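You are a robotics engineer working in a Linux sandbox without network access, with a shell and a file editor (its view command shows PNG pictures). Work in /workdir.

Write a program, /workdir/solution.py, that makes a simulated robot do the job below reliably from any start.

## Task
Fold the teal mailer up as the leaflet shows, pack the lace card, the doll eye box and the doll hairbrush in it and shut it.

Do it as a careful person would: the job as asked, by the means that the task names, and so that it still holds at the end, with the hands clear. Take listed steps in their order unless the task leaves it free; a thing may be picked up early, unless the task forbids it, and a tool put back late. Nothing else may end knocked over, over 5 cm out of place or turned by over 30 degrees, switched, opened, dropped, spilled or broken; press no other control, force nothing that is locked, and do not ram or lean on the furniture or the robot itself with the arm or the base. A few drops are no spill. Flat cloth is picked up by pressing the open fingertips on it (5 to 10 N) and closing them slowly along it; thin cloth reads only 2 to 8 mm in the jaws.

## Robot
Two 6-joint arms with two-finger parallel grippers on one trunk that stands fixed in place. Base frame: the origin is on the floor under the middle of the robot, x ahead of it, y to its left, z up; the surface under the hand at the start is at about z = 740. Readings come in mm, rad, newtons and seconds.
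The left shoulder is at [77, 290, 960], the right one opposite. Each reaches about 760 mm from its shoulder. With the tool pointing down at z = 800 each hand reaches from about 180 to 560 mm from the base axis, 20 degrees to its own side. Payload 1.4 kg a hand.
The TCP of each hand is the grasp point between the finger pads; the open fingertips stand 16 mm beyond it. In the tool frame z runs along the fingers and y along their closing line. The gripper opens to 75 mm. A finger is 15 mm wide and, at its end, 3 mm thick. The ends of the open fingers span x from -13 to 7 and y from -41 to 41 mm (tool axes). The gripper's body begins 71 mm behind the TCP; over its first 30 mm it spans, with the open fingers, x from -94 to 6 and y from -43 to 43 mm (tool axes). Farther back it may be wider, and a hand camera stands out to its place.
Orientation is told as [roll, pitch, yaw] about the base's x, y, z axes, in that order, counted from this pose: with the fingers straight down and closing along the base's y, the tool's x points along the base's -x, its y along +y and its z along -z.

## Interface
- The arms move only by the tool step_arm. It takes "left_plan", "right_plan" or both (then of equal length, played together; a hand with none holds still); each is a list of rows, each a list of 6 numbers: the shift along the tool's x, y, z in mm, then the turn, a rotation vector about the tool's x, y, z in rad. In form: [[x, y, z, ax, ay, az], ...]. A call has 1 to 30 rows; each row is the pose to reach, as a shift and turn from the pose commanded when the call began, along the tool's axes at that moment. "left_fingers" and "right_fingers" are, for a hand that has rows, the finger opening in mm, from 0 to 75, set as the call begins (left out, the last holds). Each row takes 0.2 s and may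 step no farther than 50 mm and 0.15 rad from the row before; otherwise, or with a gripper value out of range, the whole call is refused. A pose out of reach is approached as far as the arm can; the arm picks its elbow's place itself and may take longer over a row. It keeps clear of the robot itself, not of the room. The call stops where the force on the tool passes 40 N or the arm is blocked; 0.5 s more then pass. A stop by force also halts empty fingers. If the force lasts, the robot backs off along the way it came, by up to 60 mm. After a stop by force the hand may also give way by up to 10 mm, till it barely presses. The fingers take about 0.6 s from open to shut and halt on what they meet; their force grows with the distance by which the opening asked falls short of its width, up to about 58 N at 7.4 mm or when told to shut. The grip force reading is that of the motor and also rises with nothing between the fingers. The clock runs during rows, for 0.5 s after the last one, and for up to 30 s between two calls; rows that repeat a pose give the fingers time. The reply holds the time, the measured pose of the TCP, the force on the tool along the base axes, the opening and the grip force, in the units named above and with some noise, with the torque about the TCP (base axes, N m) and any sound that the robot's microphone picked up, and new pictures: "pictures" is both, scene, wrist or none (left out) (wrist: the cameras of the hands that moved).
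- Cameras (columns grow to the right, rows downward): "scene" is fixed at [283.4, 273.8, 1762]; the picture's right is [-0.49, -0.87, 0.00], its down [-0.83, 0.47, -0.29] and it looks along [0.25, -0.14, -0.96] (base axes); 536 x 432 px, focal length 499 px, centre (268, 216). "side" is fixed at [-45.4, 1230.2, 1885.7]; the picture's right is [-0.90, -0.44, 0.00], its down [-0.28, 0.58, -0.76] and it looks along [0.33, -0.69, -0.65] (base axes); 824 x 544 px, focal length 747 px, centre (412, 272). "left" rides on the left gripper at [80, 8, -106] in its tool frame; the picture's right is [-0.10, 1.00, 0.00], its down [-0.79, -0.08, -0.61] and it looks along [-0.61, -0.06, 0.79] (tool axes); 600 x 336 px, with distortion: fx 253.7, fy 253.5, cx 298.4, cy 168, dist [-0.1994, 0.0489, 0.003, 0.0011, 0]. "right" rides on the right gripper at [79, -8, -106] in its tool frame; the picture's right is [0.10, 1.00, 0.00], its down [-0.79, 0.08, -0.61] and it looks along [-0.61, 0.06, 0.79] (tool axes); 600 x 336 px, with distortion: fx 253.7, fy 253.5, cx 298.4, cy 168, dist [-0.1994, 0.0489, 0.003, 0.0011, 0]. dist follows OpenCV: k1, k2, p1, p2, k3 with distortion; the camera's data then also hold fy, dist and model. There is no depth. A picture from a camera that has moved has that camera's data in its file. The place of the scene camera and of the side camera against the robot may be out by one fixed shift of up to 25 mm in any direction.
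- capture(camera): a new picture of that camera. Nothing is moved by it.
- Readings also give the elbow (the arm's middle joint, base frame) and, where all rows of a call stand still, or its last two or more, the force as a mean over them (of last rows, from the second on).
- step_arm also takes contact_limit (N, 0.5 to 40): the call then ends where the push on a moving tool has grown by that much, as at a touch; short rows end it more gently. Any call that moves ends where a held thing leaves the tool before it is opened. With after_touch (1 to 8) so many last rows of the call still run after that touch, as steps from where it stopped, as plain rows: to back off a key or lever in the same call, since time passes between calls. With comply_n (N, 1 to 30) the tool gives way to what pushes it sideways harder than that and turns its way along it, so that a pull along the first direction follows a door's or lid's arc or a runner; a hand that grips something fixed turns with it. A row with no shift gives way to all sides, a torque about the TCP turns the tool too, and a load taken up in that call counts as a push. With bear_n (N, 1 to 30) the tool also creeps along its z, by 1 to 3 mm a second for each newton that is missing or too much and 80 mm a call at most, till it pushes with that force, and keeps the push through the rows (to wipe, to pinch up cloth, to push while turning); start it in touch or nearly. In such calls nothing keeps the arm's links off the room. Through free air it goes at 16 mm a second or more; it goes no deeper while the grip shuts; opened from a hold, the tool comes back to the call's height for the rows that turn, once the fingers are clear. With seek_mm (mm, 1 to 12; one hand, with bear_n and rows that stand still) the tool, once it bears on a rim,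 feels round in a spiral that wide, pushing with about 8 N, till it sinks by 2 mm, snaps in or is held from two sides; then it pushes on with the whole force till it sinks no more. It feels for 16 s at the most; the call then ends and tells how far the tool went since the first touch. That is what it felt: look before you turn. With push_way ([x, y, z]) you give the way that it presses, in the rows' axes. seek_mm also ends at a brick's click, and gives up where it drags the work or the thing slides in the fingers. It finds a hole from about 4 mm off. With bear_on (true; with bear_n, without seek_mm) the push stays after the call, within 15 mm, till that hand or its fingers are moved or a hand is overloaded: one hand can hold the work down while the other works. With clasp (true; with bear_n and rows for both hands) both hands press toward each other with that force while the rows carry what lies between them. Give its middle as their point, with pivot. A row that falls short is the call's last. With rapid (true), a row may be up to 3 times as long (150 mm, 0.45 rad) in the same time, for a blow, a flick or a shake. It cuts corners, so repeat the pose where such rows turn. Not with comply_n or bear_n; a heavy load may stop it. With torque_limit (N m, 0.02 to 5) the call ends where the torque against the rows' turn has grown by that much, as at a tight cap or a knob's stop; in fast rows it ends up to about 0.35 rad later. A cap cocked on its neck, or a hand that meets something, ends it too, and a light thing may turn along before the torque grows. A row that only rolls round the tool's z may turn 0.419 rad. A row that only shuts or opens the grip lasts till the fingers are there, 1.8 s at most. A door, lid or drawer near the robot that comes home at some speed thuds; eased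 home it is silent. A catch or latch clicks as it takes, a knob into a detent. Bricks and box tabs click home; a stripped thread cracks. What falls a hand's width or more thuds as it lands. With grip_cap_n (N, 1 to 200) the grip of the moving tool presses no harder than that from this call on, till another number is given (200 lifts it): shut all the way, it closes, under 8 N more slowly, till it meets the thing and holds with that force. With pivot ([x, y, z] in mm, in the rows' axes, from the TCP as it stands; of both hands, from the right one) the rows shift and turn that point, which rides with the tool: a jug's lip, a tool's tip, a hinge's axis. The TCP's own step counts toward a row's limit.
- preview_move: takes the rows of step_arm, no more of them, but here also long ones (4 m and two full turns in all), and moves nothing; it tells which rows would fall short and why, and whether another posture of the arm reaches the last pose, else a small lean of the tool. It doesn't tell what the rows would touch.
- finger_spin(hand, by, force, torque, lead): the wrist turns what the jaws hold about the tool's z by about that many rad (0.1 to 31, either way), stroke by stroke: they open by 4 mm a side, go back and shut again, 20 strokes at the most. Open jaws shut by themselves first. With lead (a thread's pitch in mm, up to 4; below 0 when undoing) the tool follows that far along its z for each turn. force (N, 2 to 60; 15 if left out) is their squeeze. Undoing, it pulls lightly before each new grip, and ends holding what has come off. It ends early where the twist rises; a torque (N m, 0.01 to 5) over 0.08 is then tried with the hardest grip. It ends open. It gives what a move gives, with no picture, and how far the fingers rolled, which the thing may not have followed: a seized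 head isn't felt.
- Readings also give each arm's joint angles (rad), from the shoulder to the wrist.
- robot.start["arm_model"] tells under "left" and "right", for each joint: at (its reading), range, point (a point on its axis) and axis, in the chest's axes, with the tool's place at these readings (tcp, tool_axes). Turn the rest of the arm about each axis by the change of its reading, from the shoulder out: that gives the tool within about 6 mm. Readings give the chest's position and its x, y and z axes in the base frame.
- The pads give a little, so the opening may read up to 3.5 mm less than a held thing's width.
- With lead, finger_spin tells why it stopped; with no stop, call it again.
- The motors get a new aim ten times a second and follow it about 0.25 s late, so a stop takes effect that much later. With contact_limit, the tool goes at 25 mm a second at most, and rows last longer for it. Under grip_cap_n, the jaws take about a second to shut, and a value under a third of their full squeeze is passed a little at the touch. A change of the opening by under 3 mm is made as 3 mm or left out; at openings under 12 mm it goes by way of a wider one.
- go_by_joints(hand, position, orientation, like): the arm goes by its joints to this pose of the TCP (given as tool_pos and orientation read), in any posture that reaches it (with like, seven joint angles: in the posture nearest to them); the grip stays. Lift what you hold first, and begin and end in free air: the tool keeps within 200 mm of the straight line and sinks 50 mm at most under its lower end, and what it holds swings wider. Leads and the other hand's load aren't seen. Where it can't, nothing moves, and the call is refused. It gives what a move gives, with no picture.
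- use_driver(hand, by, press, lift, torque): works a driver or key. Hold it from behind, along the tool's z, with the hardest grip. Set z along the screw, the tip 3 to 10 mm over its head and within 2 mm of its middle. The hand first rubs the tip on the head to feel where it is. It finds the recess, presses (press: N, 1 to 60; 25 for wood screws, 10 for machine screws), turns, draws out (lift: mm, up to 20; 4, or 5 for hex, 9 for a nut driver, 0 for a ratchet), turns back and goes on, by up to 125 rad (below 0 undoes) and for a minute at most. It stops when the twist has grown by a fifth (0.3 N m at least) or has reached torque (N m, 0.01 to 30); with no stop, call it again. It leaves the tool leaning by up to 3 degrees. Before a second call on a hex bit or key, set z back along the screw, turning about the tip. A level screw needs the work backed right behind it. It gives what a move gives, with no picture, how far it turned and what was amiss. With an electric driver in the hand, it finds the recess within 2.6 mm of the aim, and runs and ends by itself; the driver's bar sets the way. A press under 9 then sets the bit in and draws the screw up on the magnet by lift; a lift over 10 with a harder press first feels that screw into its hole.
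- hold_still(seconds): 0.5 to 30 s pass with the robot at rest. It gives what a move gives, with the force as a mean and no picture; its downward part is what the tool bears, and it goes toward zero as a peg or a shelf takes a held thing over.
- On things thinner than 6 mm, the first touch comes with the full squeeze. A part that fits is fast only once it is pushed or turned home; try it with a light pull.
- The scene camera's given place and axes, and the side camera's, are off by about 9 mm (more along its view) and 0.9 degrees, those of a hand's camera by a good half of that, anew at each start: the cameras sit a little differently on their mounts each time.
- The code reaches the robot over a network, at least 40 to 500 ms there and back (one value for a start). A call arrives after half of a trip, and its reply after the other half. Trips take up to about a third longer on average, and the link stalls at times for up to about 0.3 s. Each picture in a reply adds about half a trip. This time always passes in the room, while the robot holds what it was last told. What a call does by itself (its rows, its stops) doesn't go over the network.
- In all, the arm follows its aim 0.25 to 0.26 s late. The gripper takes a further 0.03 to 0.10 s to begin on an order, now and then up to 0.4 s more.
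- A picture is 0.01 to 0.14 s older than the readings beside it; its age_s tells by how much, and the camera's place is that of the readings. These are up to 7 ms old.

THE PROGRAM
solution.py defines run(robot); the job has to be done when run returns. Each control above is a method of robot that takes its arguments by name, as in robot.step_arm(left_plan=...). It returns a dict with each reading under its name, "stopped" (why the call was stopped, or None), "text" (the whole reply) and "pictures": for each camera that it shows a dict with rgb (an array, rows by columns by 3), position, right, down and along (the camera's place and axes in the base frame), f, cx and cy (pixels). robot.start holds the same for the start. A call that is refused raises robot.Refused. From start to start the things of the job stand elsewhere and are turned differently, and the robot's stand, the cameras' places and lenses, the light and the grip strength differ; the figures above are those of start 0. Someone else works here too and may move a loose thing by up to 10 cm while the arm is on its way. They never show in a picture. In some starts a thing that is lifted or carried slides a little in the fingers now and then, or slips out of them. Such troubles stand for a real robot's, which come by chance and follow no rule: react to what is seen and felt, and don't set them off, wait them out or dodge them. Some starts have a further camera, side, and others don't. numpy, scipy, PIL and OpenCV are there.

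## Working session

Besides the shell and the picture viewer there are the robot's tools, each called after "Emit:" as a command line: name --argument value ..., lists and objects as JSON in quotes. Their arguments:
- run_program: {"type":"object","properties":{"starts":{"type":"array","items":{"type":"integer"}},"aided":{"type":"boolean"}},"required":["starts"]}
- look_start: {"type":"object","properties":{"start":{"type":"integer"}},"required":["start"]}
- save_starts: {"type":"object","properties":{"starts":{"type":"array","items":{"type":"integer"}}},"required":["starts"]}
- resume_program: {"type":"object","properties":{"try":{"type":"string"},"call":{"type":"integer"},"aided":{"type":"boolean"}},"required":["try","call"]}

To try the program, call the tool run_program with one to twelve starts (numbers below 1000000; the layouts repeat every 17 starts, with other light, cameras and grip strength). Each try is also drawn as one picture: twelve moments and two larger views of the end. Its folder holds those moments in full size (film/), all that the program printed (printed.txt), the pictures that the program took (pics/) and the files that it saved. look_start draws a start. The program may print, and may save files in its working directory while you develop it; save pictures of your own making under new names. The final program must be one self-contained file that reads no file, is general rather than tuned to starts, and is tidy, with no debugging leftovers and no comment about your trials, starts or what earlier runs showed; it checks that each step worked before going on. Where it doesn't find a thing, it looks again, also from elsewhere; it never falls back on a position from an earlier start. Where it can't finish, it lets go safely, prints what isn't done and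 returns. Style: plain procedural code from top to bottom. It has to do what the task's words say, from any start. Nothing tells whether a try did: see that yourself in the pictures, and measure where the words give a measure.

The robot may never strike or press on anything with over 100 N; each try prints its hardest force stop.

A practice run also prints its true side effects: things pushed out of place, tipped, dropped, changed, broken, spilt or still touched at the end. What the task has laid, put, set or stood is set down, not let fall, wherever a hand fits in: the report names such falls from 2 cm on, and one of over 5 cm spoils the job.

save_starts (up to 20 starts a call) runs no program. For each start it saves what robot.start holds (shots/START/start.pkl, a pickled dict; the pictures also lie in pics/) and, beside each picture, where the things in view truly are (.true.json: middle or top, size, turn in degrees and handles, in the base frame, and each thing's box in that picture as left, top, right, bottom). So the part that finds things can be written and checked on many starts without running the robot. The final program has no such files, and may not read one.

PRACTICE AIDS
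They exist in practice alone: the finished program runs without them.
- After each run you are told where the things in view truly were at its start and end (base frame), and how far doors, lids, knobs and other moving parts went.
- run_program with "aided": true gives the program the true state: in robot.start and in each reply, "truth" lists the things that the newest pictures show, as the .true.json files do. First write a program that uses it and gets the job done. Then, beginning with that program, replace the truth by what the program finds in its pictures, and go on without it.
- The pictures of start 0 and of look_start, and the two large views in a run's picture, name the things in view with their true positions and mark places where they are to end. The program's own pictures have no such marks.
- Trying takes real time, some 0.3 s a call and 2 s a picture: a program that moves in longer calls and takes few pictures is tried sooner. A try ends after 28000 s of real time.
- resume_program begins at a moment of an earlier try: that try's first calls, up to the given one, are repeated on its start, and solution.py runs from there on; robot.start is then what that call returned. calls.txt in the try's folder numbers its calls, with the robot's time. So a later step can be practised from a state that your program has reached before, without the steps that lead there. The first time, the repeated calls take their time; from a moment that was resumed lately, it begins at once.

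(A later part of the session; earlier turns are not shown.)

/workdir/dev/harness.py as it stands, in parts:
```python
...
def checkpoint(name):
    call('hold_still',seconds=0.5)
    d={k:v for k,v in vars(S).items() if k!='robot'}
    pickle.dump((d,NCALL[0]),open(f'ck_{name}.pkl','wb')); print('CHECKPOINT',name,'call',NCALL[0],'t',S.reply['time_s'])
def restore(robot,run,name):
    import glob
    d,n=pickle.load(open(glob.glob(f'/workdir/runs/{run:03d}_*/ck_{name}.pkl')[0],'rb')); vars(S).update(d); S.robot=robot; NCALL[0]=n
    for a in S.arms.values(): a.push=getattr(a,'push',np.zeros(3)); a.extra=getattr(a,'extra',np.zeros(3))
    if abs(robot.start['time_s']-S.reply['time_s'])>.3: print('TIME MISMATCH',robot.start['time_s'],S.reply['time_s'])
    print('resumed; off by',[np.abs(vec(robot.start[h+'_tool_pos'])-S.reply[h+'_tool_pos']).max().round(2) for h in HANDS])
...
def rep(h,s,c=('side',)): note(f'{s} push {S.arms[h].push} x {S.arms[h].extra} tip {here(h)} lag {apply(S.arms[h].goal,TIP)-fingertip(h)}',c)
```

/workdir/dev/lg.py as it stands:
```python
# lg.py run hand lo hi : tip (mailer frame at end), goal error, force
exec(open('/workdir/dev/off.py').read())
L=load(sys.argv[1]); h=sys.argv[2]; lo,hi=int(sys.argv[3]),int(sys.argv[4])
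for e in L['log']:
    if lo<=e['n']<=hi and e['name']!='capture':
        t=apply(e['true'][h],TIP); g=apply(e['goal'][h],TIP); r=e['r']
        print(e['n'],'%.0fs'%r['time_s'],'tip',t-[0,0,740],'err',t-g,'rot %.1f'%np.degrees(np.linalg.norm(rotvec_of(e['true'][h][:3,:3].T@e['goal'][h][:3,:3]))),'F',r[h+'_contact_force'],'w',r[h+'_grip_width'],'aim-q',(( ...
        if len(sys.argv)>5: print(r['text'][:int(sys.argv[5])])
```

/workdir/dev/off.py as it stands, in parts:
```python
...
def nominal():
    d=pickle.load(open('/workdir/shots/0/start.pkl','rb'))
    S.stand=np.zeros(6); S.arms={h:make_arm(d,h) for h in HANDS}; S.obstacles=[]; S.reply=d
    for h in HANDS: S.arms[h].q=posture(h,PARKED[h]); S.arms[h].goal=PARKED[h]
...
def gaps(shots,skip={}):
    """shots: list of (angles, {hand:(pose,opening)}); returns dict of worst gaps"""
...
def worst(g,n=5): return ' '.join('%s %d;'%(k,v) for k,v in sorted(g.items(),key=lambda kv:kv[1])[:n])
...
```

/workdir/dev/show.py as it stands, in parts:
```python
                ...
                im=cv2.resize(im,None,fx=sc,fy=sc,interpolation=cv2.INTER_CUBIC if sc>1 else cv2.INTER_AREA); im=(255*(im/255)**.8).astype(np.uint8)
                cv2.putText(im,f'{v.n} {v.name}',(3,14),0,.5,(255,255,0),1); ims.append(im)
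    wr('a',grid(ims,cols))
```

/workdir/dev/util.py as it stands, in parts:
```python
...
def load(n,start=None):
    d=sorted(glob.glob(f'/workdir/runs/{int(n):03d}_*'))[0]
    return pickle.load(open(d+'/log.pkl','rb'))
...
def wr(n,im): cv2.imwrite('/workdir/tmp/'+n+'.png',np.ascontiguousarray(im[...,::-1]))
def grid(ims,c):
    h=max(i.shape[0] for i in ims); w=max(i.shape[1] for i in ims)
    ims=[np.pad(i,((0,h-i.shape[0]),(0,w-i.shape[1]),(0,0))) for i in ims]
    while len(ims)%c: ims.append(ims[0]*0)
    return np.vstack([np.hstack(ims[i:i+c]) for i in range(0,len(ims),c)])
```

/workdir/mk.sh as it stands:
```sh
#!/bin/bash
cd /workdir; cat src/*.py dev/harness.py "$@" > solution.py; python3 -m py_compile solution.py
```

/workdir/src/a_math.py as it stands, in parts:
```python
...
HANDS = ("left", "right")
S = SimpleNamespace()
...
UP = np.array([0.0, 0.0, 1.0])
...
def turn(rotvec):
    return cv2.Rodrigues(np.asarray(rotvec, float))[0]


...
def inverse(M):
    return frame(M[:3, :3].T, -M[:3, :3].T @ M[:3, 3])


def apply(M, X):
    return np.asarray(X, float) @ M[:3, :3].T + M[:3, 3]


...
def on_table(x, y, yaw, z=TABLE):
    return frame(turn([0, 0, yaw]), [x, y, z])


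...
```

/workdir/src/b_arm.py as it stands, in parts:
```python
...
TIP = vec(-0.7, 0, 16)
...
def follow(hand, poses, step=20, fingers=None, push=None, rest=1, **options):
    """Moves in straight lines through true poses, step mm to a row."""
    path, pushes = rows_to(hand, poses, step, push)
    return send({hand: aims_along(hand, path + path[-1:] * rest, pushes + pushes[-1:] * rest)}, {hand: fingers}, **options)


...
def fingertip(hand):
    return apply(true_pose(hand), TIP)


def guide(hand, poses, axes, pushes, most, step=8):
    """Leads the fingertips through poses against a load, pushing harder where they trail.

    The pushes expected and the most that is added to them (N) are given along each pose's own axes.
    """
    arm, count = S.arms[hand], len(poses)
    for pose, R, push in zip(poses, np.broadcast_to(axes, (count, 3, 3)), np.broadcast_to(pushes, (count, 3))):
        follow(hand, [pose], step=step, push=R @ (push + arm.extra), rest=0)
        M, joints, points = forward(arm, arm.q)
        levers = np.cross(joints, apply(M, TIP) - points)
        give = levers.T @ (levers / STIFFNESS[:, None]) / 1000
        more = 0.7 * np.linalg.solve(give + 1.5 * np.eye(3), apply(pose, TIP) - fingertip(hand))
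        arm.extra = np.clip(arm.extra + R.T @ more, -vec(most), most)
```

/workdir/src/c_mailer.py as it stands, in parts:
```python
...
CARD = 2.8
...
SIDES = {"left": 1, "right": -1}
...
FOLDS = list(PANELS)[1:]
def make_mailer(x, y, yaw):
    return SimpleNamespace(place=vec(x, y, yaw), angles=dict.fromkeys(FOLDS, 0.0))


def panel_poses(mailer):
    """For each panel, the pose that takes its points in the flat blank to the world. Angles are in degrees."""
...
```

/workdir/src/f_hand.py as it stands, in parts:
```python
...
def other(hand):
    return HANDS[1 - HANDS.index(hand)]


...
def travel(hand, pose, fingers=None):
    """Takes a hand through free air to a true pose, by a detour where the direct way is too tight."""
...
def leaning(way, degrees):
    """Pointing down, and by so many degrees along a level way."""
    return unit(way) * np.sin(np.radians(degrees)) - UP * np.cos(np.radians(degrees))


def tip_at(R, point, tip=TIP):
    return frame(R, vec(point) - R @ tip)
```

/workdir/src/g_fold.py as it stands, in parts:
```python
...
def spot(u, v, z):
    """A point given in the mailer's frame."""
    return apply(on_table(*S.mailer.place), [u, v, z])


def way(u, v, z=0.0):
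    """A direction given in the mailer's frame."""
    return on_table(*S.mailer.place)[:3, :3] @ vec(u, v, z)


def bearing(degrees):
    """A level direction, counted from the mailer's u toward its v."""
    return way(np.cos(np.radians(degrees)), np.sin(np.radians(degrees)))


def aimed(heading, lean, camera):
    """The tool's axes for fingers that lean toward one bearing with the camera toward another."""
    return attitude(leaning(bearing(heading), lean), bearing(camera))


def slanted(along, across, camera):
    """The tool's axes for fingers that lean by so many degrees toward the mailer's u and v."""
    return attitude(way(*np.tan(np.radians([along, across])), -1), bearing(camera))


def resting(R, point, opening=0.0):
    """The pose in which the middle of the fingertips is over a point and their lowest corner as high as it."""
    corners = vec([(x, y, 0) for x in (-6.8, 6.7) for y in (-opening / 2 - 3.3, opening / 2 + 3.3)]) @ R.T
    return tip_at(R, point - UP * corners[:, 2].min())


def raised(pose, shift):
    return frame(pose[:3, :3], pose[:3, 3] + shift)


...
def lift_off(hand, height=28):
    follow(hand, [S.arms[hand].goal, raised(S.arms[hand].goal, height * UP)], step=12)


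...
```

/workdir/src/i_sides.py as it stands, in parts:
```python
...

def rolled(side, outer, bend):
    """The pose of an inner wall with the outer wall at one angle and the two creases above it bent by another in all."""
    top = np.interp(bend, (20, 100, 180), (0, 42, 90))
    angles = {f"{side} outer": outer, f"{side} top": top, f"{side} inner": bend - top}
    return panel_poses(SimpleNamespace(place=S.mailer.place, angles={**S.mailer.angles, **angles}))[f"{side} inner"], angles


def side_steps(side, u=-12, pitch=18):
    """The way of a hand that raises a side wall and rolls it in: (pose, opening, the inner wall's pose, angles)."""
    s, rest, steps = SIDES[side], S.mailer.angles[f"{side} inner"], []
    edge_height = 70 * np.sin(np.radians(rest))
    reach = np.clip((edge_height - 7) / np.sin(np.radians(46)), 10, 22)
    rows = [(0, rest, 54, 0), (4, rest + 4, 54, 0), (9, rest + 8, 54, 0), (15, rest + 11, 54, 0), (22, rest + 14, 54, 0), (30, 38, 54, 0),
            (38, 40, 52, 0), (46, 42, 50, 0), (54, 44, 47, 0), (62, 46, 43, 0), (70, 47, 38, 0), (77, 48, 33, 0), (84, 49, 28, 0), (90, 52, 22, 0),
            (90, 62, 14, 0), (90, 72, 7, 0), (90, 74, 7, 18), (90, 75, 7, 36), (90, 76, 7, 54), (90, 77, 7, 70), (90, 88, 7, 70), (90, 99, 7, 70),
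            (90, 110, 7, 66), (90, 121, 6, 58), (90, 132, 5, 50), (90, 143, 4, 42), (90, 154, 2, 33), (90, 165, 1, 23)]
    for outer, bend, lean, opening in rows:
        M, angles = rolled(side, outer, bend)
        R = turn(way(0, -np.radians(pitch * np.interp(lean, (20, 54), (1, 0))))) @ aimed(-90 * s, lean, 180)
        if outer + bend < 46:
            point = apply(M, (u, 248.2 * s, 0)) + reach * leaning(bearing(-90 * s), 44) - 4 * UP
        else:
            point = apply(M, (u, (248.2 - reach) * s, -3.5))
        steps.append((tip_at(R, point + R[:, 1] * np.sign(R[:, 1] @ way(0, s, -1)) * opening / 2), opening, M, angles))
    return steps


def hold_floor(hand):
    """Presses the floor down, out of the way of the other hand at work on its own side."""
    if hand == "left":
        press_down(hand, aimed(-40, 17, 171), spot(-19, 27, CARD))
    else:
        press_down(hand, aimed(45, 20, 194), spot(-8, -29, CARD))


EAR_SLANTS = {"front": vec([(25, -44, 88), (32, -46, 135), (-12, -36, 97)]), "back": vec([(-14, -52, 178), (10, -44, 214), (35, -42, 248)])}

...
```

Emit:
resume_program --try "032_start5" --call 283 --aided true

```text
start 5: the program ran to its end; ended at 628 s after 105 calls; force stops 0; side effects: none; picture: runs/034_start5/film.png
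truly, at the start (base frame, mm): teal mailer middle [386.0, 19.0, 741.0], turned -92.0 degrees; lace card middle [515.0, -240.0, 748.0], turned 31.0 degrees; teal mailer inside top [390.0, 19.0, 743.0], turned -92.0 degrees; doll eye box middle [673.0, -175.0, 748.0], turned -64.0 degrees; doll hairbrush middle [595.0, -211.0, 748.0], turned -94.0 degrees; teal mailer front wall middle [288.0, 23.0, 741.0], turned to 0.0 degrees (shut 90.0, open 0.0); teal mailer left front ear middle [293.0, 145.0, 741.0], turned to -0.0 degrees (shut 90.0, open 0.0); teal mailer right front ear middle [285.0, -100.0, 741.0], turned to -0.0 degrees (shut 90.0, open 0.0); teal mailer left outer wall middle [391.0, 154.0, 741.0], turned to 0.0 degrees (shut 90.0, open 0.0); teal mailer right outer wall middle [381.0, -116.0, 741.0], turned to -0.0 degrees (shut 90.0, open 0.0); teal mailer left wall top middle [392.0, 194.0, 741.0], turned to 0.0 degrees (shut 90.0, open 0.0); pinned hair strip middle [335.0, -358.0, 756.0], turned 180.0 degrees; teal mailer back wall middle [484.0, 15.0, 741.0], turned to -0.0 degrees (shut 90.0, open 0.0); pinned hair strip middle [335.0, -646.0, 756.0], turned 0.0 degrees; teal mailer right wall top middle [379.0, -156.0, 741.0], turned to 0.0 degrees (shut 90.0, open 0.0); teal mailer left inner wall middle [393.0, 233.0, 741.0], turned to 0.0 degrees (shut 90.0, open 0.0)
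truly, at the end (base frame, mm): teal mailer middle [378.0, 89.0, 741.0], turned -89.0 degrees; lace card middle [515.0, -240.0, 748.0], turned 31.0 degrees; teal mailer inside top [382.0, 89.0, 743.0], turned -89.0 degrees; doll eye box middle [673.0, -175.0, 748.0], turned -64.0 degrees; doll hairbrush middle [595.0, -211.0, 748.0], turned -94.0 degrees; teal mailer left lid wing middle [469.0, 202.0, 871.0], turned to 27.0 degrees (shut 90.0, open 0.0); teal mailer right lid wing middle [485.0, -24.0, 868.0], turned to 0.0 degrees (shut 90.0, open 0.0); teal mailer right front ear middle [335.0, -9.0, 783.0], turned to 85.5 degrees (shut 90.0, open 0.0); teal mailer left front ear middle [332.0, 183.0, 783.0], turned to 90.3 degrees (shut 90.0, open 0.0); teal mailer right back ear middle [427.0, -7.0, 784.0], turned to 85.4 degrees (shut 90.0, open 0.0); teal mailer left back ear middle [423.0, 186.0, 784.0], turned to 86.8 degrees (shut 90.0, open 0.0); teal mailer left inner wall middle [374.0, 300.0, 755.0], turned to 21.8 degrees (shut 90.0, open 0.0); teal mailer right inner wall middle [382.0, -124.0, 751.0], turned to 15.8 degrees (shut 90.0, open 0.0); teal mailer right wall top middle [382.0, -86.0, 742.0], turned to -0.1 degrees (shut 90.0, open 0.0); teal mailer left wall top middle [375.0, 264.0, 742.0], turned to -0.5 degrees (shut 90.0, open 0.0); teal mailer right outer wall middle [381.0, -46.0, 742.0], turned to 0.0 degrees (shut 90.0, open 0.0)
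truly, parts that move: teal mailer front wall turns from 90 (shut) to 0 (open) degrees: 0 at the start, 0 to 86.4 on the way, 73.5 at the end; teal mailer left front ear turns from 90 (shut) to 0 (open) degrees: -0 at the start, -0.5 to 170.9 on the way, 90.3 at the end; teal mailer right front ear turns from 90 (shut) to 0 (open) degrees: -0 at the start, -5.9 to 162.7 on the way, 85.5 at the end; teal mailer left outer wall turns from 90 (shut) to 0 (open) degrees: 0 at the start, 0 to 0.1 on the way, 0.1 at the end; teal mailer right outer wall turns from 90 (shut) to 0 (open) degrees: -0 at the start, -0 to 0.1 on the way, 0 at the end; teal mailer left wall top turns from 90 (shut) to 0 (open) degrees: 0 at the start, -0.6 to 0 on the way, -0.5 at the end; teal mailer back wall turns from 90 (shut) to 0 (open) degrees: -0 at the start, -0 to 77.7 on the way, 71.1 at the end; teal mailer right wall top turns from 90 (shut) to 0 (open) degrees: 0 at the start, -1 to 0 on the way, -0.1 at the end
lder push [ -0.  -0. -12.] x [0. 0. 0.] tip [-21.7  30.6   3.1] lag [ 2.8 -3.6  1.8] [287] [379.0, 94.0, 741.0] 1 t0 back=78 front=79 LBear=-7 Lwing=27 RFear=-6 F [ 0  1 15] [-4 -2 -2]
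right front ear push [ 0.8 -0.   0.3] x [-0.4 -0.9  0.3] tip [ -54.4 -133.9   11.8] lag [6.7 0.5 4.5] [296] [379.0, 94.0, 741.0] 1 t0 back=78 front=82 LBear=-7 RBear=-7 RFear=18 Rinner=16 F [ 0  1 16] [-4 -1  2]
right front ear push [-1.3  0.   0. ] x [-0.2  0.3 -1.3] tip [-50.2 -55.3  16.2] lag [ 2.3  0.  -0. ] [306] [379.0, 94.0, 741.0] 1 t0 back=78 front=72 LBear=-7 RBear=-7 RFear=163 Rinner=16 F [-1  2 16] [-2 -3  1]
right back ear push [-0.8  0.1  0.7] x [ 0.5 -0.5  0.5] tip [  51.8 -134.8   15.4] lag [-3.7  1.2  1.2] [316] [379.0, 94.0, 741.0] 1 t0 back=78 front=72 LBear=-7 RBear=28 RFear=86 Rinner=16 F [ 0  0 16] [ 5 -1 -2]
right back ear push [ 2.   0.9 -0.3] x [-0.1 -0.4 -0.3] tip [ 51.1 -55.   19.4] lag [-2.8 -0.4 -2.9] [326] [379.0, 94.0, 741.0] 1 t0 back=69 front=72 LBear=-7 RBear=165 RFear=86 F [-1  1 15] [1 0 2]
right ears [334] [378.0, 89.0, 741.0] 1 t0 LBear=-7 Linner=22 Lwing=27 RBear=86 RFear=86 Rinner=16 F [-3 -2 -2] [-3 -2  0]
   fit [374.8  92.3] 1.2 373 [0.5 0.5]
CHECKPOINT rears call 335 t 536.9
holder push [ -0.  -0. -12.] x [0. 0. 0.] tip [-12.5 -30.9   2.4] lag [4.4 2.  2.9] [339] [378.0, 89.0, 741.0] 1 t0 back=69 front=72 Lwing=27 RBear=86 RFear=86 Rinner=16 F [-3 -1 -1] [-1  1 14]
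left front ear push [ 0.4 -0.4 -0. ] x [ 0.2 -0.2  0.3] tip [-56.7 134.7  14.7] lag [ 7.1 -0.9  3.1] [348] [378.0, 89.0, 741.0] 1 t0 back=69 front=83 LBear=-7 LFear=13 Linner=22 RBear=86 RFear=86 F [-4  0  0] [-1 -1 15]
left front ear push [-1.5 -1.  -0.6] x [ 0.   0.5 -0.9] tip [-54.3  55.6  16.9] lag [ 4.5 -0.2  0.9] [358] [378.0, 89.0, 741.0] 1 t0 back=69 front=74 LBear=-7 LFear=171 Linner=22 RBear=85 RFear=86 F [-4  1  2] [ 1  0 14]
left back ear push [-0.8 -0.1  0.8] x [0.5 0.6 0.4] tip [ 52.6 134.2  17.2] lag [-2.  -0.6  1.2] [368] [378.0, 89.0, 741.0] 1 t0 back=71 front=74 LBear=30 LFear=90 Linner=22 Lwing=27 RBear=85 RFear=86 F [ 6  1 -3] [ 0 -1 15]
left back ear push [ 2.4 -1.  -1. ] x [0.1 0.4 0.1] tip [52.2 56.7 16.9] lag [-1.5 -1.4  1.4] [378] [378.0, 89.0, 741.0] 1 t0 back=71 front=74 LBear=167 LFear=90 Lwing=27 RBear=85 RFear=86 F [0 2 2] [ 0  0 14]
left ears [387] [378.0, 89.0, 741.0] 1 t0 LBear=87 LFear=90 Linner=22 Lwing=27 RBear=85 RFear=86 Rinner=16 F [3 1 1] [3 2 1]
   fit [374.8  92.7] 1.2 341 [0.5 0.5]
CHECKPOINT ears call 388 t 627.6
real 83 cpu 3
```

```bash
cd /workdir && python3 - <<'EOF'
s=open('src/b_arm.py').read()
s=s.replace("def guide(hand, poses, axes, pushes, most, step=8):","def guide(hand, poses, axes, pushes, most, step=8, fingers=None):")
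s=s.replace("follow(hand, [pose], step=step, push=R @ (push + arm.extra), rest=0)","follow(hand, [pose], step=step, fingers=fingers, push=R @ (push + arm.extra), rest=0)")
open('src/b_arm.py','w').write(s)
s=open('src/g_fold.py').read()
s=s.replace('''    follow(hand, [S.arms[hand].goal, raised(S.arms[hand].goal, height * UP)], step=12)
''','''    pose = tip_at(S.arms[hand].goal[:3, :3], fingertip(hand))
    follow(hand, [pose, raised(pose, height * UP)], step=12)
''')
open('src/g_fold.py','w').write(s)
EOF
cat >> src/i_sides.py <<'EOF'


def fold_side(side):
    s, steps = SIDES[side], side_steps(side)
    start = tip_at(steps[0][0][:3, :3], spot(-12, 262 * s, 5))
    travel(side, raised(start, 28 * UP), 0)
    follow(side, [start, steps[0][0]], step=6)
    for n, (pose, opening, M, angles) in enumerate(steps[1:]):
        guide(side, [pose], M[:3, :3], (0, 0, 2), (1, 3, 4), fingers=opening)
        if n in (4,8,12,14,18,20,22,24,26): rep(side,f'{list(angles.values())[0]},{sum(list(angles.values())[1:])},w{S.reply[side+"_grip_width"]}',('side','scene'))
    return steps[-1][0]
EOF
cat > dev/e12.py <<'EOF'
def main(robot):
    restore(robot,34,'ears')
    hold_floor('right')
    pose=fold_side('left'); checkpoint('rolled')
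EOF
./mk.sh dev/e12.py
```

```text
(no output)
```

Emit:
resume_program --try "034_start5" --call 388 --aided true

```text
start 5: the program ran to its end; ended at 680 s after 51 calls; force stops 0; side effects: mailer is still touched; mailer left side is still touched; mailer left inner is still touched; picture: runs/035_start5/film.png
truly, at the start (base frame, mm): teal mailer middle [386.0, 19.0, 741.0], turned -92.0 degrees; lace card middle [515.0, -240.0, 748.0], turned 31.0 degrees; teal mailer inside top [390.0, 19.0, 743.0], turned -92.0 degrees; doll eye box middle [673.0, -175.0, 748.0], turned -64.0 degrees; doll hairbrush middle [595.0, -211.0, 748.0], turned -94.0 degrees; teal mailer front wall middle [288.0, 23.0, 741.0], turned to 0.0 degrees (shut 90.0, open 0.0); teal mailer left front ear middle [293.0, 145.0, 741.0], turned to -0.0 degrees (shut 90.0, open 0.0); teal mailer right front ear middle [285.0, -100.0, 741.0], turned to -0.0 degrees (shut 90.0, open 0.0); teal mailer left outer wall middle [391.0, 154.0, 741.0], turned to 0.0 degrees (shut 90.0, open 0.0); teal mailer right outer wall middle [381.0, -116.0, 741.0], turned to -0.0 degrees (shut 90.0, open 0.0); teal mailer left wall top middle [392.0, 194.0, 741.0], turned to 0.0 degrees (shut 90.0, open 0.0); pinned hair strip middle [335.0, -358.0, 756.0], turned 180.0 degrees; teal mailer back wall middle [484.0, 15.0, 741.0], turned to -0.0 degrees (shut 90.0, open 0.0); pinned hair strip middle [335.0, -646.0, 756.0], turned 0.0 degrees; teal mailer right wall top middle [379.0, -156.0, 741.0], turned to 0.0 degrees (shut 90.0, open 0.0); teal mailer left inner wall middle [393.0, 233.0, 741.0], turned to 0.0 degrees (shut 90.0, open 0.0)
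truly, at the end (base frame, mm): teal mailer middle [378.0, 89.0, 741.0], turned -89.0 degrees; lace card middle [515.0, -240.0, 748.0], turned 31.0 degrees; teal mailer inside top [382.0, 89.0, 743.0], turned -89.0 degrees; doll eye box middle [673.0, -175.0, 748.0], turned -64.0 degrees; doll hairbrush middle [595.0, -211.0, 748.0], turned -94.0 degrees; teal mailer left inner wall middle [377.0, 159.0, 796.0], turned to 113.3 degrees (shut 90.0, open 0.0); teal mailer left wall top middle [377.0, 186.0, 818.0], turned to 21.0 degrees (shut 90.0, open 0.0); teal mailer left outer wall middle [377.0, 187.0, 778.0], turned to 89.7 degrees (shut 90.0, open 0.0); teal mailer left front ear middle [332.0, 183.0, 783.0], turned to 89.7 degrees (shut 90.0, open 0.0); teal mailer left back ear middle [422.0, 185.0, 783.0], turned to 89.4 degrees (shut 90.0, open 0.0); teal mailer front wall middle [307.0, 88.0, 776.0], turned to 74.0 degrees (shut 90.0, open 0.0); teal mailer right front ear middle [335.0, -9.0, 783.0], turned to 85.5 degrees (shut 90.0, open 0.0); teal mailer right back ear middle [426.0, -7.0, 783.0], turned to 85.4 degrees (shut 90.0, open 0.0); teal mailer back wall middle [451.0, 90.0, 776.0], turned to 72.4 degrees (shut 90.0, open 0.0); teal mailer right outer wall middle [381.0, -46.0, 742.0], turned to 0.0 degrees (shut 90.0, open 0.0); teal mailer left lid wing middle [466.0, 202.0, 872.0], turned to 27.0 degrees (shut 90.0, open 0.0)
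truly, parts that move: teal mailer front wall turns from 90 (shut) to 0 (open) degrees: 0 at the start, 0 to 86.4 on the way, 74 at the end; teal mailer left front ear turns from 90 (shut) to 0 (open) degrees: -0 at the start, -0.5 to 170.9 on the way, 89.7 at the end; teal mailer right front ear turns from 90 (shut) to 0 (open) degrees: -0 at the start, -5.9 to 162.7 on the way, 85.5 at the end; teal mailer left outer wall turns from 90 (shut) to 0 (open) degrees: 0 at the start, 0 to 91.5 on the way, 89.7 at the end; teal mailer right outer wall turns from 90 (shut) to 0 (open) degrees: -0 at the start, -0 to 0.1 on the way, 0 at the end; teal mailer left wall top turns from 90 (shut) to 0 (open) degrees: 0 at the start, -0.6 to 21 on the way, 21 at the end; teal mailer back wall turns from 90 (shut) to 0 (open) degrees: -0 at the start, -0 to 77.7 on the way, 72.4 at the end; teal mailer right wall top turns from 90 (shut) to 0 (open) degrees: 0 at the start, -1 to 0 on the way, -0.1 at the end
resumed; off by [np.float64(0.2), np.float64(0.2)]
30,38.0,w0.0 push [ 0.5 -0.8  0.5] x [ 0.5  0.2 -0.9] tip [-12.  190.4  83.9] lag [ 0.1 -1.2  1.3] [400] [378.0, 89.0, 741.0] 1 t0 back=71 front=74 LBear=87 LFear=90 Linner=38 Louter=24 Ltop=8 RBear=85 RFear=86 F [-1  0  0] [-1  0 14]
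62,46.0,w0.0 push [ 0.3 -1.2 -0.5] x [ 0.2 -0.2 -0.6] tip [-11.  124.2 120.2] lag [-1.  -0.5 -0.2] [406] [378.0, 89.0, 741.0] 1 t0 back=71 front=74 LBear=87 LFear=90 Linner=40 Louter=60 Ltop=8 Lwing=27 RBear=85 RFear=86 F [ 3  3 -1] [ 0  0 15]
90,52.0,w0.0 push [ 0.5 -0.8 -1.9] x [ 0.6 -0.6  0.4] tip [-13.   61.6 116. ] lag [ 1.1 -0.6 -1.4] [412] [378.0, 89.0, 741.0] 1 t0 back=71 front=74 LBear=89 LFear=90 Linner=42 Louter=89 Ltop=9 Lwing=27 RBear=85 RFear=86 F [2 1 2] [ 0  0 14]
90,72.0,w0.0 push [ 0.6 -0.1 -2.3] x [ 0.6 -0.5  0. ] tip [-12.6  51.2  98.7] lag [ 0.6 -0.7  1.4] [416] [378.0, 89.0, 741.0] 1 t0 back=71 front=74 LBear=91 LFear=91 Linner=59 Louter=90 Ltop=13 Lwing=27 RBear=85 RFear=86 F [-4  3  0] [-1  0 14]
90,77.0,w70.2 push [ 0.8  0.3 -2.4] x [ 0.7 -0.6  0.3] tip [-9.9 85.1 91.9] lag [-0.8 -1.7  0.1] [422] [378.0, 89.0, 741.0] 1 t0 back=71 front=74 LBear=88 LFear=90 Linner=71 Louter=86 Ltop=11 Lwing=27 RBear=85 RFear=86 F [ 1 -1  2] [-1 -1 14]
90,99.0,w70.2 push [ 0.6  0.6 -1.9] x [ 0.4 -0.2 -0.3] tip [-10.2  82.   71.4] lag [-0.4 -2.3  1.5] [426] [378.0, 89.0, 741.0] 1 t0 back=71 front=74 LBear=88 LFear=90 Linner=91 Louter=87 Ltop=11 Lwing=27 RBear=85 RFear=86 F [0 0 4] [ 0 -1 15]
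90,121.0,w58.2 push [ 0.3  0.7 -1.3] x [0.5 0.5 0.2] tip [-10.1  76.   58.8] lag [-1.   1.3 -3.9] [430] [378.0, 89.0, 741.0] 1 t0 back=71 front=74 LBear=96 LFear=91 Linner=104 Louter=90 Ltop=9 Lwing=27 RBear=85 RFear=86 F [-1  1  6] [ 0  0 14]
90,143.0,w43.2 push [ 0.9  1.7 -3.5] x [1.  3.  2.6] tip [-9.6 80.  50.6] lag [ -1.9  -0.5 -10.5] [434] [378.0, 89.0, 741.0] 1 t0 back=72 front=74 LBear=90 LFear=90 Linner=117 Louter=90 Ltop=11 Lwing=27 RBear=85 RFear=86 F [-2  1 14] [ 0  0 13]
90,165.0,w37.0 push [ 0.9  4.8 -4.4] x [1. 3. 4.] tip [-9.7 82.5 48. ] lag [ -2.2   2.9 -18. ] [438] [378.0, 89.0, 741.0] 1 t0 back=72 front=74 LBear=90 LFear=90 Linner=114 Louter=90 Ltop=20 Lwing=27 RBear=85 RFear=86 F [-7  0 24] [-1  0 14]
CHECKPOINT rolled call 439 t 679.8
real 35 cpu 1
```

```bash
cd /workdir && python3 dev/lg.py 35 left 417 439 | cut -c1-150;  python3 - <<'EOF'
import sys; sys.path.insert(0,'/workdir/dev')
from util import *
V=load(35)['views']; ims=[]
for v in V:
    if v.n in (411,425,433,437):
        im=v.picture['rgb']; im=im[100:300,220:500] if v.name=='scene' else im[200:400,280:560]
        im=cv2.resize(im,(560,400),interpolation=cv2.INTER_CUBIC); im=(255*(im/255)**.7).astype(np.uint8); cv2.putText(im,f'{v.n} {v.name}',(3,14),0,.5,(255,255,0),1); ims.append(im)
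wr('a',grid(ims,2))
EOF
```

```text
417 665s tip [361.2 150.4  97.9] err [-0.8 -0.6  0.4] rot 0.5 F [3.2, -1.4, 1.6] w 17.9 aim-q [ -3  -4  11 -10   7  -7] 
418 666s tip [362.1 158.5  96. ] err [-0.  -1.1  0.4] rot 0.6 F [2.8, -2.1, 0.2] w 36.2 aim-q [ -4  -6  15 -12  12  -3] 
419 667s tip [362.3 167.1  94.8] err [ 0.1 -1.1  1. ] rot 0.7 F [1.7, -1.7, 0.1] w 54.1 aim-q [-4 -2 11 -8 13 -7] 
420 668s tip [363.2 177.5  91.9] err [ 0.8  1.7 -0.1] rot 0.3 F [0.9, -1.3, 2.0] w 70.2 aim-q [-3 11 12 -8 19 -5] 
423 670s tip [362.5 176.3  80.9] err [ 0.1  3.2 -1.8] rot 0.5 F [0.8, 0.9, 3.2] w 70.2 aim-q [ 9 20 12 -6 22  6] 
424 670s tip [362.9 174.5  71.4] err [ 0.4  2.3 -1.5] rot 0.5 F [-0.1, -0.3, 3.7] w 70.2 aim-q [ 4 21  9  2 13  3] 
427 672s tip [362.9 173.7  62.6] err [ 0.5  2.7 -0.8] rot 0.5 F [0.9, 0.9, 3.4] w 66.2 aim-q [ 7 19 12 -2 10  4] 
428 673s tip [363.1 168.4  58.8] err [ 1.  -1.3  3.9] rot 0.9 F [-0.9, 0.8, 6.3] w 58.2 aim-q [ 5 33 14 -4 36  4] 
431 675s tip [363.1 168.1  54.7] err [ 1.2 -1.9  7.6] rot 1.3 F [-2.7, 0.4, 9.3] w 50.7 aim-q [  6  47  17 -10  51   4] 
432 676s tip [363.6 172.5  50.6] err [ 1.9  0.5 10.5] rot 0.9 F [-2.5, 0.7, 13.7] w 43.2 aim-q [  5  61  25 -22  53   1] 
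435 677s tip [363.4 173.8  48.8] err [ 2.1 -0.8 14.3] rot 1.8 F [-5.2, 2.7, 20.2] w 38.7 aim-q [ 4 83 26 -9 86 -1] 
436 678s tip [363.4 174.9  48. ] err [ 2.2 -2.9 18. ] rot 1.8 F [-6.8, 0.4, 23.5] w 37.0 aim-q [ -4  92  37  -7 114 -16] 
439 680s tip [363.5 175.2  47.9] err [ 2.3 -2.5 17.9] rot 1.8 F [-7.0, 0.8, 23.2] w 36.5 aim-q [ -3  92  37  -7 113 -16] 
```

View /workdir/tmp/a.png

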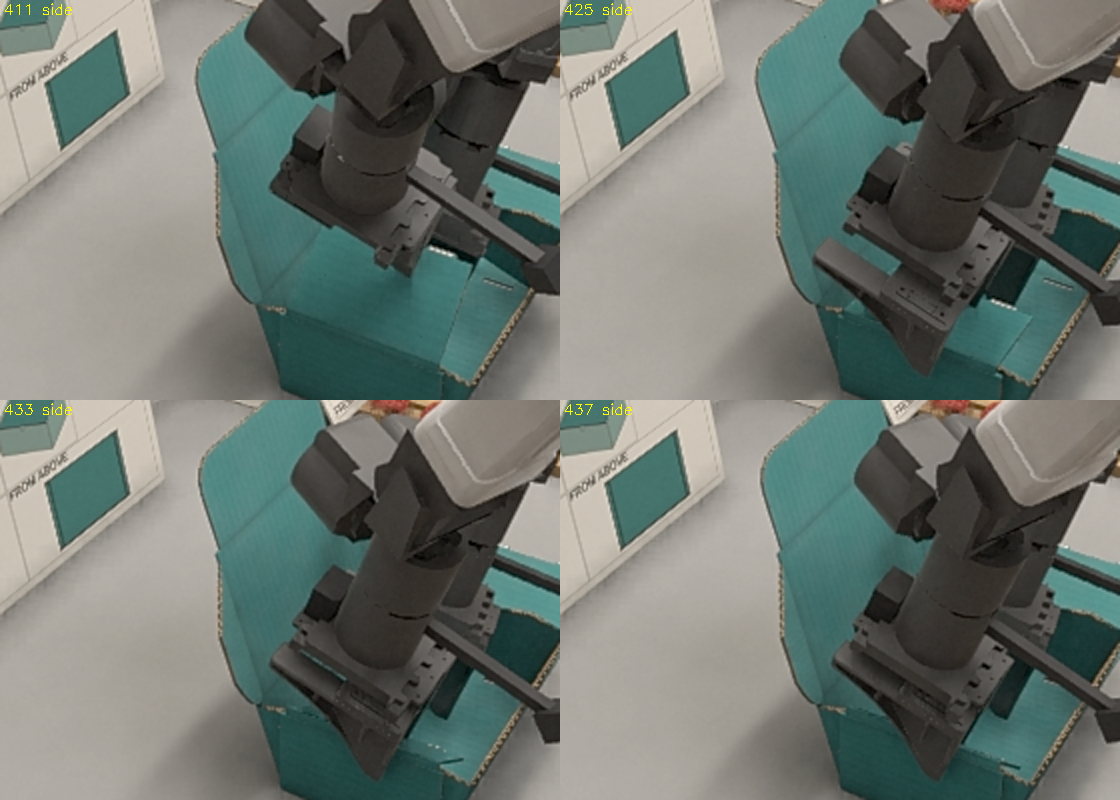

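```bash
cd /workdir
python3 - <<'EOF'
s=open('src/i_sides.py').read()
a=s.index('def rolled'); b=s.index('def hold_floor')
s=s[:a]+'''def rolled(side, outer, bend):
    """The pose of an inner wall with the outer wall at one angle and the two creases above it bent by another in all."""
    top = np.interp(bend, (20, 40, 125, 180), (0, 8, 11, 90))
    angles = {f"{side} outer": outer, f"{side} top": top, f"{side} inner": bend - top}
    return panel_poses(SimpleNamespace(place=S.mailer.place, angles={**S.mailer.angles, **angles}))[f"{side} inner"], angles


def side_pose(side, outer, bend, lean, opening, reach, u=-14, pitch=18):
    """The pose of a hand whose inner fingertip bears on an inner wall, reach mm from its end."""
    s, M = SIDES[side], rolled(side, outer, bend)[0]
    R = turn(way(0, -np.radians(pitch * np.interp(lean, (20, 54), (1, 0))))) @ aimed(-90 * s, lean, 180)
    if outer + bend < 46:
        point = apply(M, (u, 248.2 * s, 0)) + reach * leaning(bearing(-90 * s), 44) - 4 * UP
    else:
        point = apply(M, (u, (248.2 - reach) * s, np.interp(bend, (90, 150), (-3.5, 0))))
    return tip_at(R, point + R[:, 1] * np.sign(R[:, 1] @ way(0, s, -1)) * opening / 2)


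def raising_steps(side):
    """(outer, bend, lean, opening, reach) on the way from under an inner wall to astride the upright side."""
    rest = S.mailer.angles[f"{side} inner"]
    reach = np.clip((70 * np.sin(np.radians(rest)) - 7) / np.sin(np.radians(46)), 10, 22)
    rows = [(0, rest, 54, 0), (4, rest + 4, 54, 0), (9, rest + 8, 54, 0), (15, rest + 11, 54, 0), (22, rest + 14, 54, 0), (30, 40, 54, 0),
            (38, 43, 52, 0), (46, 45, 50, 0), (54, 46, 47, 0), (62, 47, 43, 0), (70, 48, 38, 0), (77, 49, 33, 0), (84, 50, 28, 0), (90, 53, 22, 0),
            (90, 62, 14, 0), (90, 72, 7, 0), (90, 74, 7, 18), (90, 75, 7, 36), (90, 76, 7, 54), (90, 77, 7, 70)]
    return [(*row, reach) for row in rows] + [(90, 88, 6, 70, 16), (90, 99, 5, 68, 14), (90, 110, 4, 63, 12)]


CLOSING_STEPS = [(90, 120, 3, 57, 12), (90, 130, 2, 51, 12), (90, 140, 1, 45, 12), (90, 150, 0, 38, 12), (90, 160, 0, 30, 12), (90, 170, 0, 20, 12)]


def ear_pull(hand, opening, height):
    return resting(slanted(0, -12 * SIDES[hand], 90 * SIDES[hand]), spot(0, 94 * SIDES[hand], height), opening)


'''+s[b:]
a=s.index('def fold_side')
s=s[:a]+'''def lead_side(side, steps, push, most):
    for outer, bend, lean, opening, reach in steps:
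        guide(side, [side_pose(side, outer, bend, lean, opening, reach)], rolled(side, outer, bend)[0][:3, :3], push, most, fingers=opening)
        S.mailer.angles.update(rolled(side, outer, bend)[1])


def raise_side(side):
    steps = raising_steps(side)
    first = side_pose(side, *steps[0])
    start = tip_at(first[:3, :3], spot(-14, 262 * SIDES[side], 5))
    travel(side, raised(start, 28 * UP), 0)
    follow(side, [start, first], step=6)
    lead_side(side, steps[1:], (0, 0, 1.7), (1, 3, 3))


def pull_walls_up(hand):
    """Presses on the top edges of both ears of the hand's own side and draws them together, which stands their walls up."""
    travel(hand, ear_pull(hand, 75, 100), 75)
    follow(hand, [ear_pull(hand, 75, 78)], step=8)
    follow(hand, [ear_pull(hand, 75, 72)] * 2, step=3, push=[0 * UP, -4 * UP])
    rep(hand,'on ears',('scene','side',hand))
    for opening, height in ((65, 70), (55, 68), (45, 65), (37, 63), (30, 61)):
        follow(hand, [ear_pull(hand, opening, height)], fingers=opening, push=-7 * UP)
    rep(hand,'pulled',('scene','side',hand))
    S.mailer.angles.update(front=90, back=90)
'''
open('src/i_sides.py','w').write(s)
EOF
cat > tmp/d13.py <<'EOF'
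exec(open('/workdir/dev/off.py').read())
nominal(); S.mailer=make_mailer(378,100,0); S.mailer.angles.update({'left wing':27,'back':72,'front':74,'left inner':21,'right inner':16})
for k in FOLDS:
    if 'ear' in k: S.mailer.angles[k]=89
HOLD={'left':resting(aimed(-40,17,171),spot(-19,27,CARD)),'right':resting(aimed(45,20,194),spot(-8,-29,CARD))}
for side in HANDS:
    m=other(side); skip={side:['floor']+[side+n for n in(' outer',' top',' inner',' front ear',' back ear')],m:['floor',m+' front ear',m+' back ear']}
    print(side,'raise',worst(gaps([(rolled(side,*st[:2])[1],{side:(side_pose(side,*st),st[3]),m:(HOLD[m],0,-12*UP)}) for st in raising_steps(side)],skip),6))
    st=raising_steps(side)[-1]
    print(side,'pull',worst(gaps([({**rolled(side,*st[:2])[1],'back':w,'front':w},{side:(side_pose(side,*st),st[3]),m:(ear_pull(m,op,h),op,-7*UP)}) for op,h,w in ((75,73,74),(75,73,79),(55,68,84),(30,61,90))],skip),6))
    print(side,'close',worst(gaps([({**rolled(side,*st[:2])[1],'back':90,'front':90},{side:(side_pose(side,*st),st[3]),m:(ear_pull(m,30,61),30,-7*UP)}) for st in CLOSING_STEPS],skip),6))
    for st in CLOSING_STEPS: p=apply(inverse(on_table(*S.mailer.place)),apply(side_pose(side,*st),TIP)); print(st,p,abs(p[1])+st[3]/2)
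EOF
python3 tmp/d13.py
```

```text
left raise right:right front ear 19; left lim 21; left table 23; mate 26; right:front 28; left:left wing 28;
left pull left:left wing -5; left:tuck -4; right:tuck 11; left:lid 13; right:lid 13; right:right wing 13;
left close left:tuck -6; left:left wing -4; left:left outer 5; left:left top 6; left:lid 6; left:left front ear 10;
(90, 120, 3, 57, 12) [-13.5  73.2  53.5] 101.66877040696392
(90, 130, 2, 51, 12) [-13.7  75.1  44.8] 100.56662384799321
(90, 140, 1, 45, 12) [-13.9  77.8  36.6] 100.30123308112135
(90, 150, 0, 38, 12) [-14.   81.6  29.5] 100.57566967502805
(90, 160, 0, 30, 12) [-14.   85.6  23.6] 100.64043563985561
(90, 170, 0, 20, 12) [-14.   89.7  19.1] 99.73375959954097
right raise mate 8; guard 20; right table 21; left:left front ear 21; left:right inner 27; left:front 31;
right pull left:tuck -38; left:left wing 0; right:right wing 11; right:lid 13; left:lid 13; right:tuck 14;
right close left:tuck -38; left:left wing 0; right:right outer 5; right:right top 6; right:right front ear 10; right:right wing 11;
(90, 120, 3, 57, 12) [-13.5 -73.2  53.5] 101.66877040696394
(90, 130, 2, 51, 12) [-13.7 -75.1  44.8] 100.56662384799328
(90, 140, 1, 45, 12) [-13.9 -77.8  36.6] 100.30123308112132
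(90, 150, 0, 38, 12) [-14.  -81.6  29.5] 100.57566967502807
(90, 160, 0, 30, 12) [-14.  -85.6  23.6] 100.64043563985568
(90, 170, 0, 20, 12) [-14.  -89.7  19.1] 99.73375959954097
```

```bash
cd /workdir && cat > tmp/d13.py <<'EOF'
exec(open('/workdir/dev/off.py').read())
nominal(); S.mailer=make_mailer(378,100,0); S.mailer.angles.update({'left wing':27,'back':72,'front':74,'left inner':21,'right inner':16})
for k in FOLDS:
    if 'ear' in k: S.mailer.angles[k]=89
HOLD={'left':resting(aimed(-40,17,171),spot(-19,27,CARD)),'right':resting(aimed(45,20,194),spot(-8,-29,CARD))}
for side in HANDS:
  for u,pitch in ((-14,24),(-8,28),(-14,30),(-2,32)):
    print(side,u,pitch)
    m=other(side); skip={side:['floor']+[side+n for n in(' outer',' top',' inner',' front ear',' back ear')],m:['floor',m+' front ear',m+' back ear']}
    sp=lambda st: side_pose(side,*st,u,pitch)
    w=lambda g: worst({k:v for k,v in g.items() if not any(k==side+':'+n for n in skip[side])},5)
    A={} if side=='left' else dict(front=84,back=84,**rolled('left',90,180)[1])
    print('  raise',w(gaps([({**A,**rolled(side,*st[:2])[1]},{side:(sp(st),st[3]),m:(HOLD[m],0,-12*UP)}) for st in raising_steps(side)],skip)))
    st=raising_steps(side)[-1]
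    if side=='left':
      print('  pull',w(gaps([({**rolled(side,*st[:2])[1],'back':a,'front':a},{side:(sp(st),st[3]),m:(ear_pull(m,op,h),op,-7*UP)}) for op,h,a in ((75,73,74),(75,73,79),(55,68,84),(30,61,90))],skip)))
      print('  close',w(gaps([({**rolled(side,*st[:2])[1],'back':90,'front':90},{side:(sp(st),st[3]),m:(ear_pull(m,30,61),30,-7*UP)}) for st in CLOSING_STEPS],skip)))
    else: print('  close',w(gaps([({**A,**rolled(side,*st[:2])[1]},{side:(sp(st),st[3]),m:(HOLD[m],0,-12*UP)}) for st in CLOSING_STEPS],skip)))
EOF
python3 tmp/d13.py
```

```text
left -14 24
  raise right:right front ear 19; left lim 21; left table 23; mate 27; right:front 28;
  pull left:left wing 3; right:tuck 11; right:lid 13; right:right wing 13; left:tuck 17;
  close left:left wing 5; right:tuck 11; left:front 12; right:lid 13; right:right wing 13;
left -8 28
  raise right:right front ear 19; left lim 20; left table 23; mate 27; right:front 28;
  pull left:left wing 4; right:tuck 11; right:lid 13; right:right wing 13; left:lid 25;
  close left:left wing 6; right:tuck 11; left:front 12; right:lid 13; right:right wing 13;
left -14 30
  raise right:right front ear 19; left lim 21; left table 23; right:front 28; right:right back ear 29;
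  pull right:tuck 11; left:left wing 12; right:lid 13; right:right wing 13; left:front 26;
  close left:front 5; right:tuck 11; right:lid 13; right:right wing 13; left:left wing 14;
left -2 32
  raise right:right front ear 19; left lim 19; left table 23; left:left wing 27; mate 27;
  pull left:left wing 5; right:tuck 11; right:lid 13; right:right wing 13; left:lid 26;
  close left:left wing 7; left:front 11; right:tuck 11; right:lid 13; right:right wing 13;
right -14 24
  raise left:tuck 6; left:lid 7; left:left top 12; left:left inner 12; mate 13;
  close left:tuck 6; left:lid 7; guard 9; left:left top 12; left:left inner 12;
right -8 28
  raise left:tuck 6; left:lid 7; left:left top 12; left:left inner 12; mate 14;
  close left:tuck 6; left:lid 7; guard 8; left:left top 12; left:left inner 12;
right -14 30
  raise left:tuck 6; left:lid 7; left:left top 12; left:left inner 12; guard 13;
  close left:tuck 6; left:lid 7; guard 7; right:front 10; left:left top 12;
right -2 32
  raise left:tuck 6; left:lid 7; left:left top 12; left:left inner 12; guard 13;
  close left:tuck 6; left:lid 7; guard 8; left:left top 12; left:left inner 12;
```

```bash
cd /workdir && sed -i 's/u=-14, pitch=18/u=-12, pitch=27/; s/spot(-14, 262/spot(-12, 262/' src/i_sides.py && cat > dev/e12.py <<'EOF'
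def main(robot):
    restore(robot,34,'ears')
    hold_floor('right')
    raise_side('left'); rep('left','raised',('side','scene'))
    lift_off('right',90); checkpoint('raised')
    pull_walls_up('right'); checkpoint('pulled')
    for st in CLOSING_STEPS:
        lead_side('left',[st],(0,0,3),(1,3,4)); rep('left',f'{st[1]} w{S.reply["left_grip_width"]} g{S.reply["left_grip_force"]}',('side','scene'))
    pose=S.arms['left'].goal
    follow('left',[pose],fingers=0,rest=8,grip_cap_n=20); rep('left',f'w{S.reply["left_grip_width"]} g{S.reply["left_grip_force"]}',('side','scene'))
    checkpoint('rolled')
EOF
./mk.sh dev/e12.py
```

```text
(no output)
```

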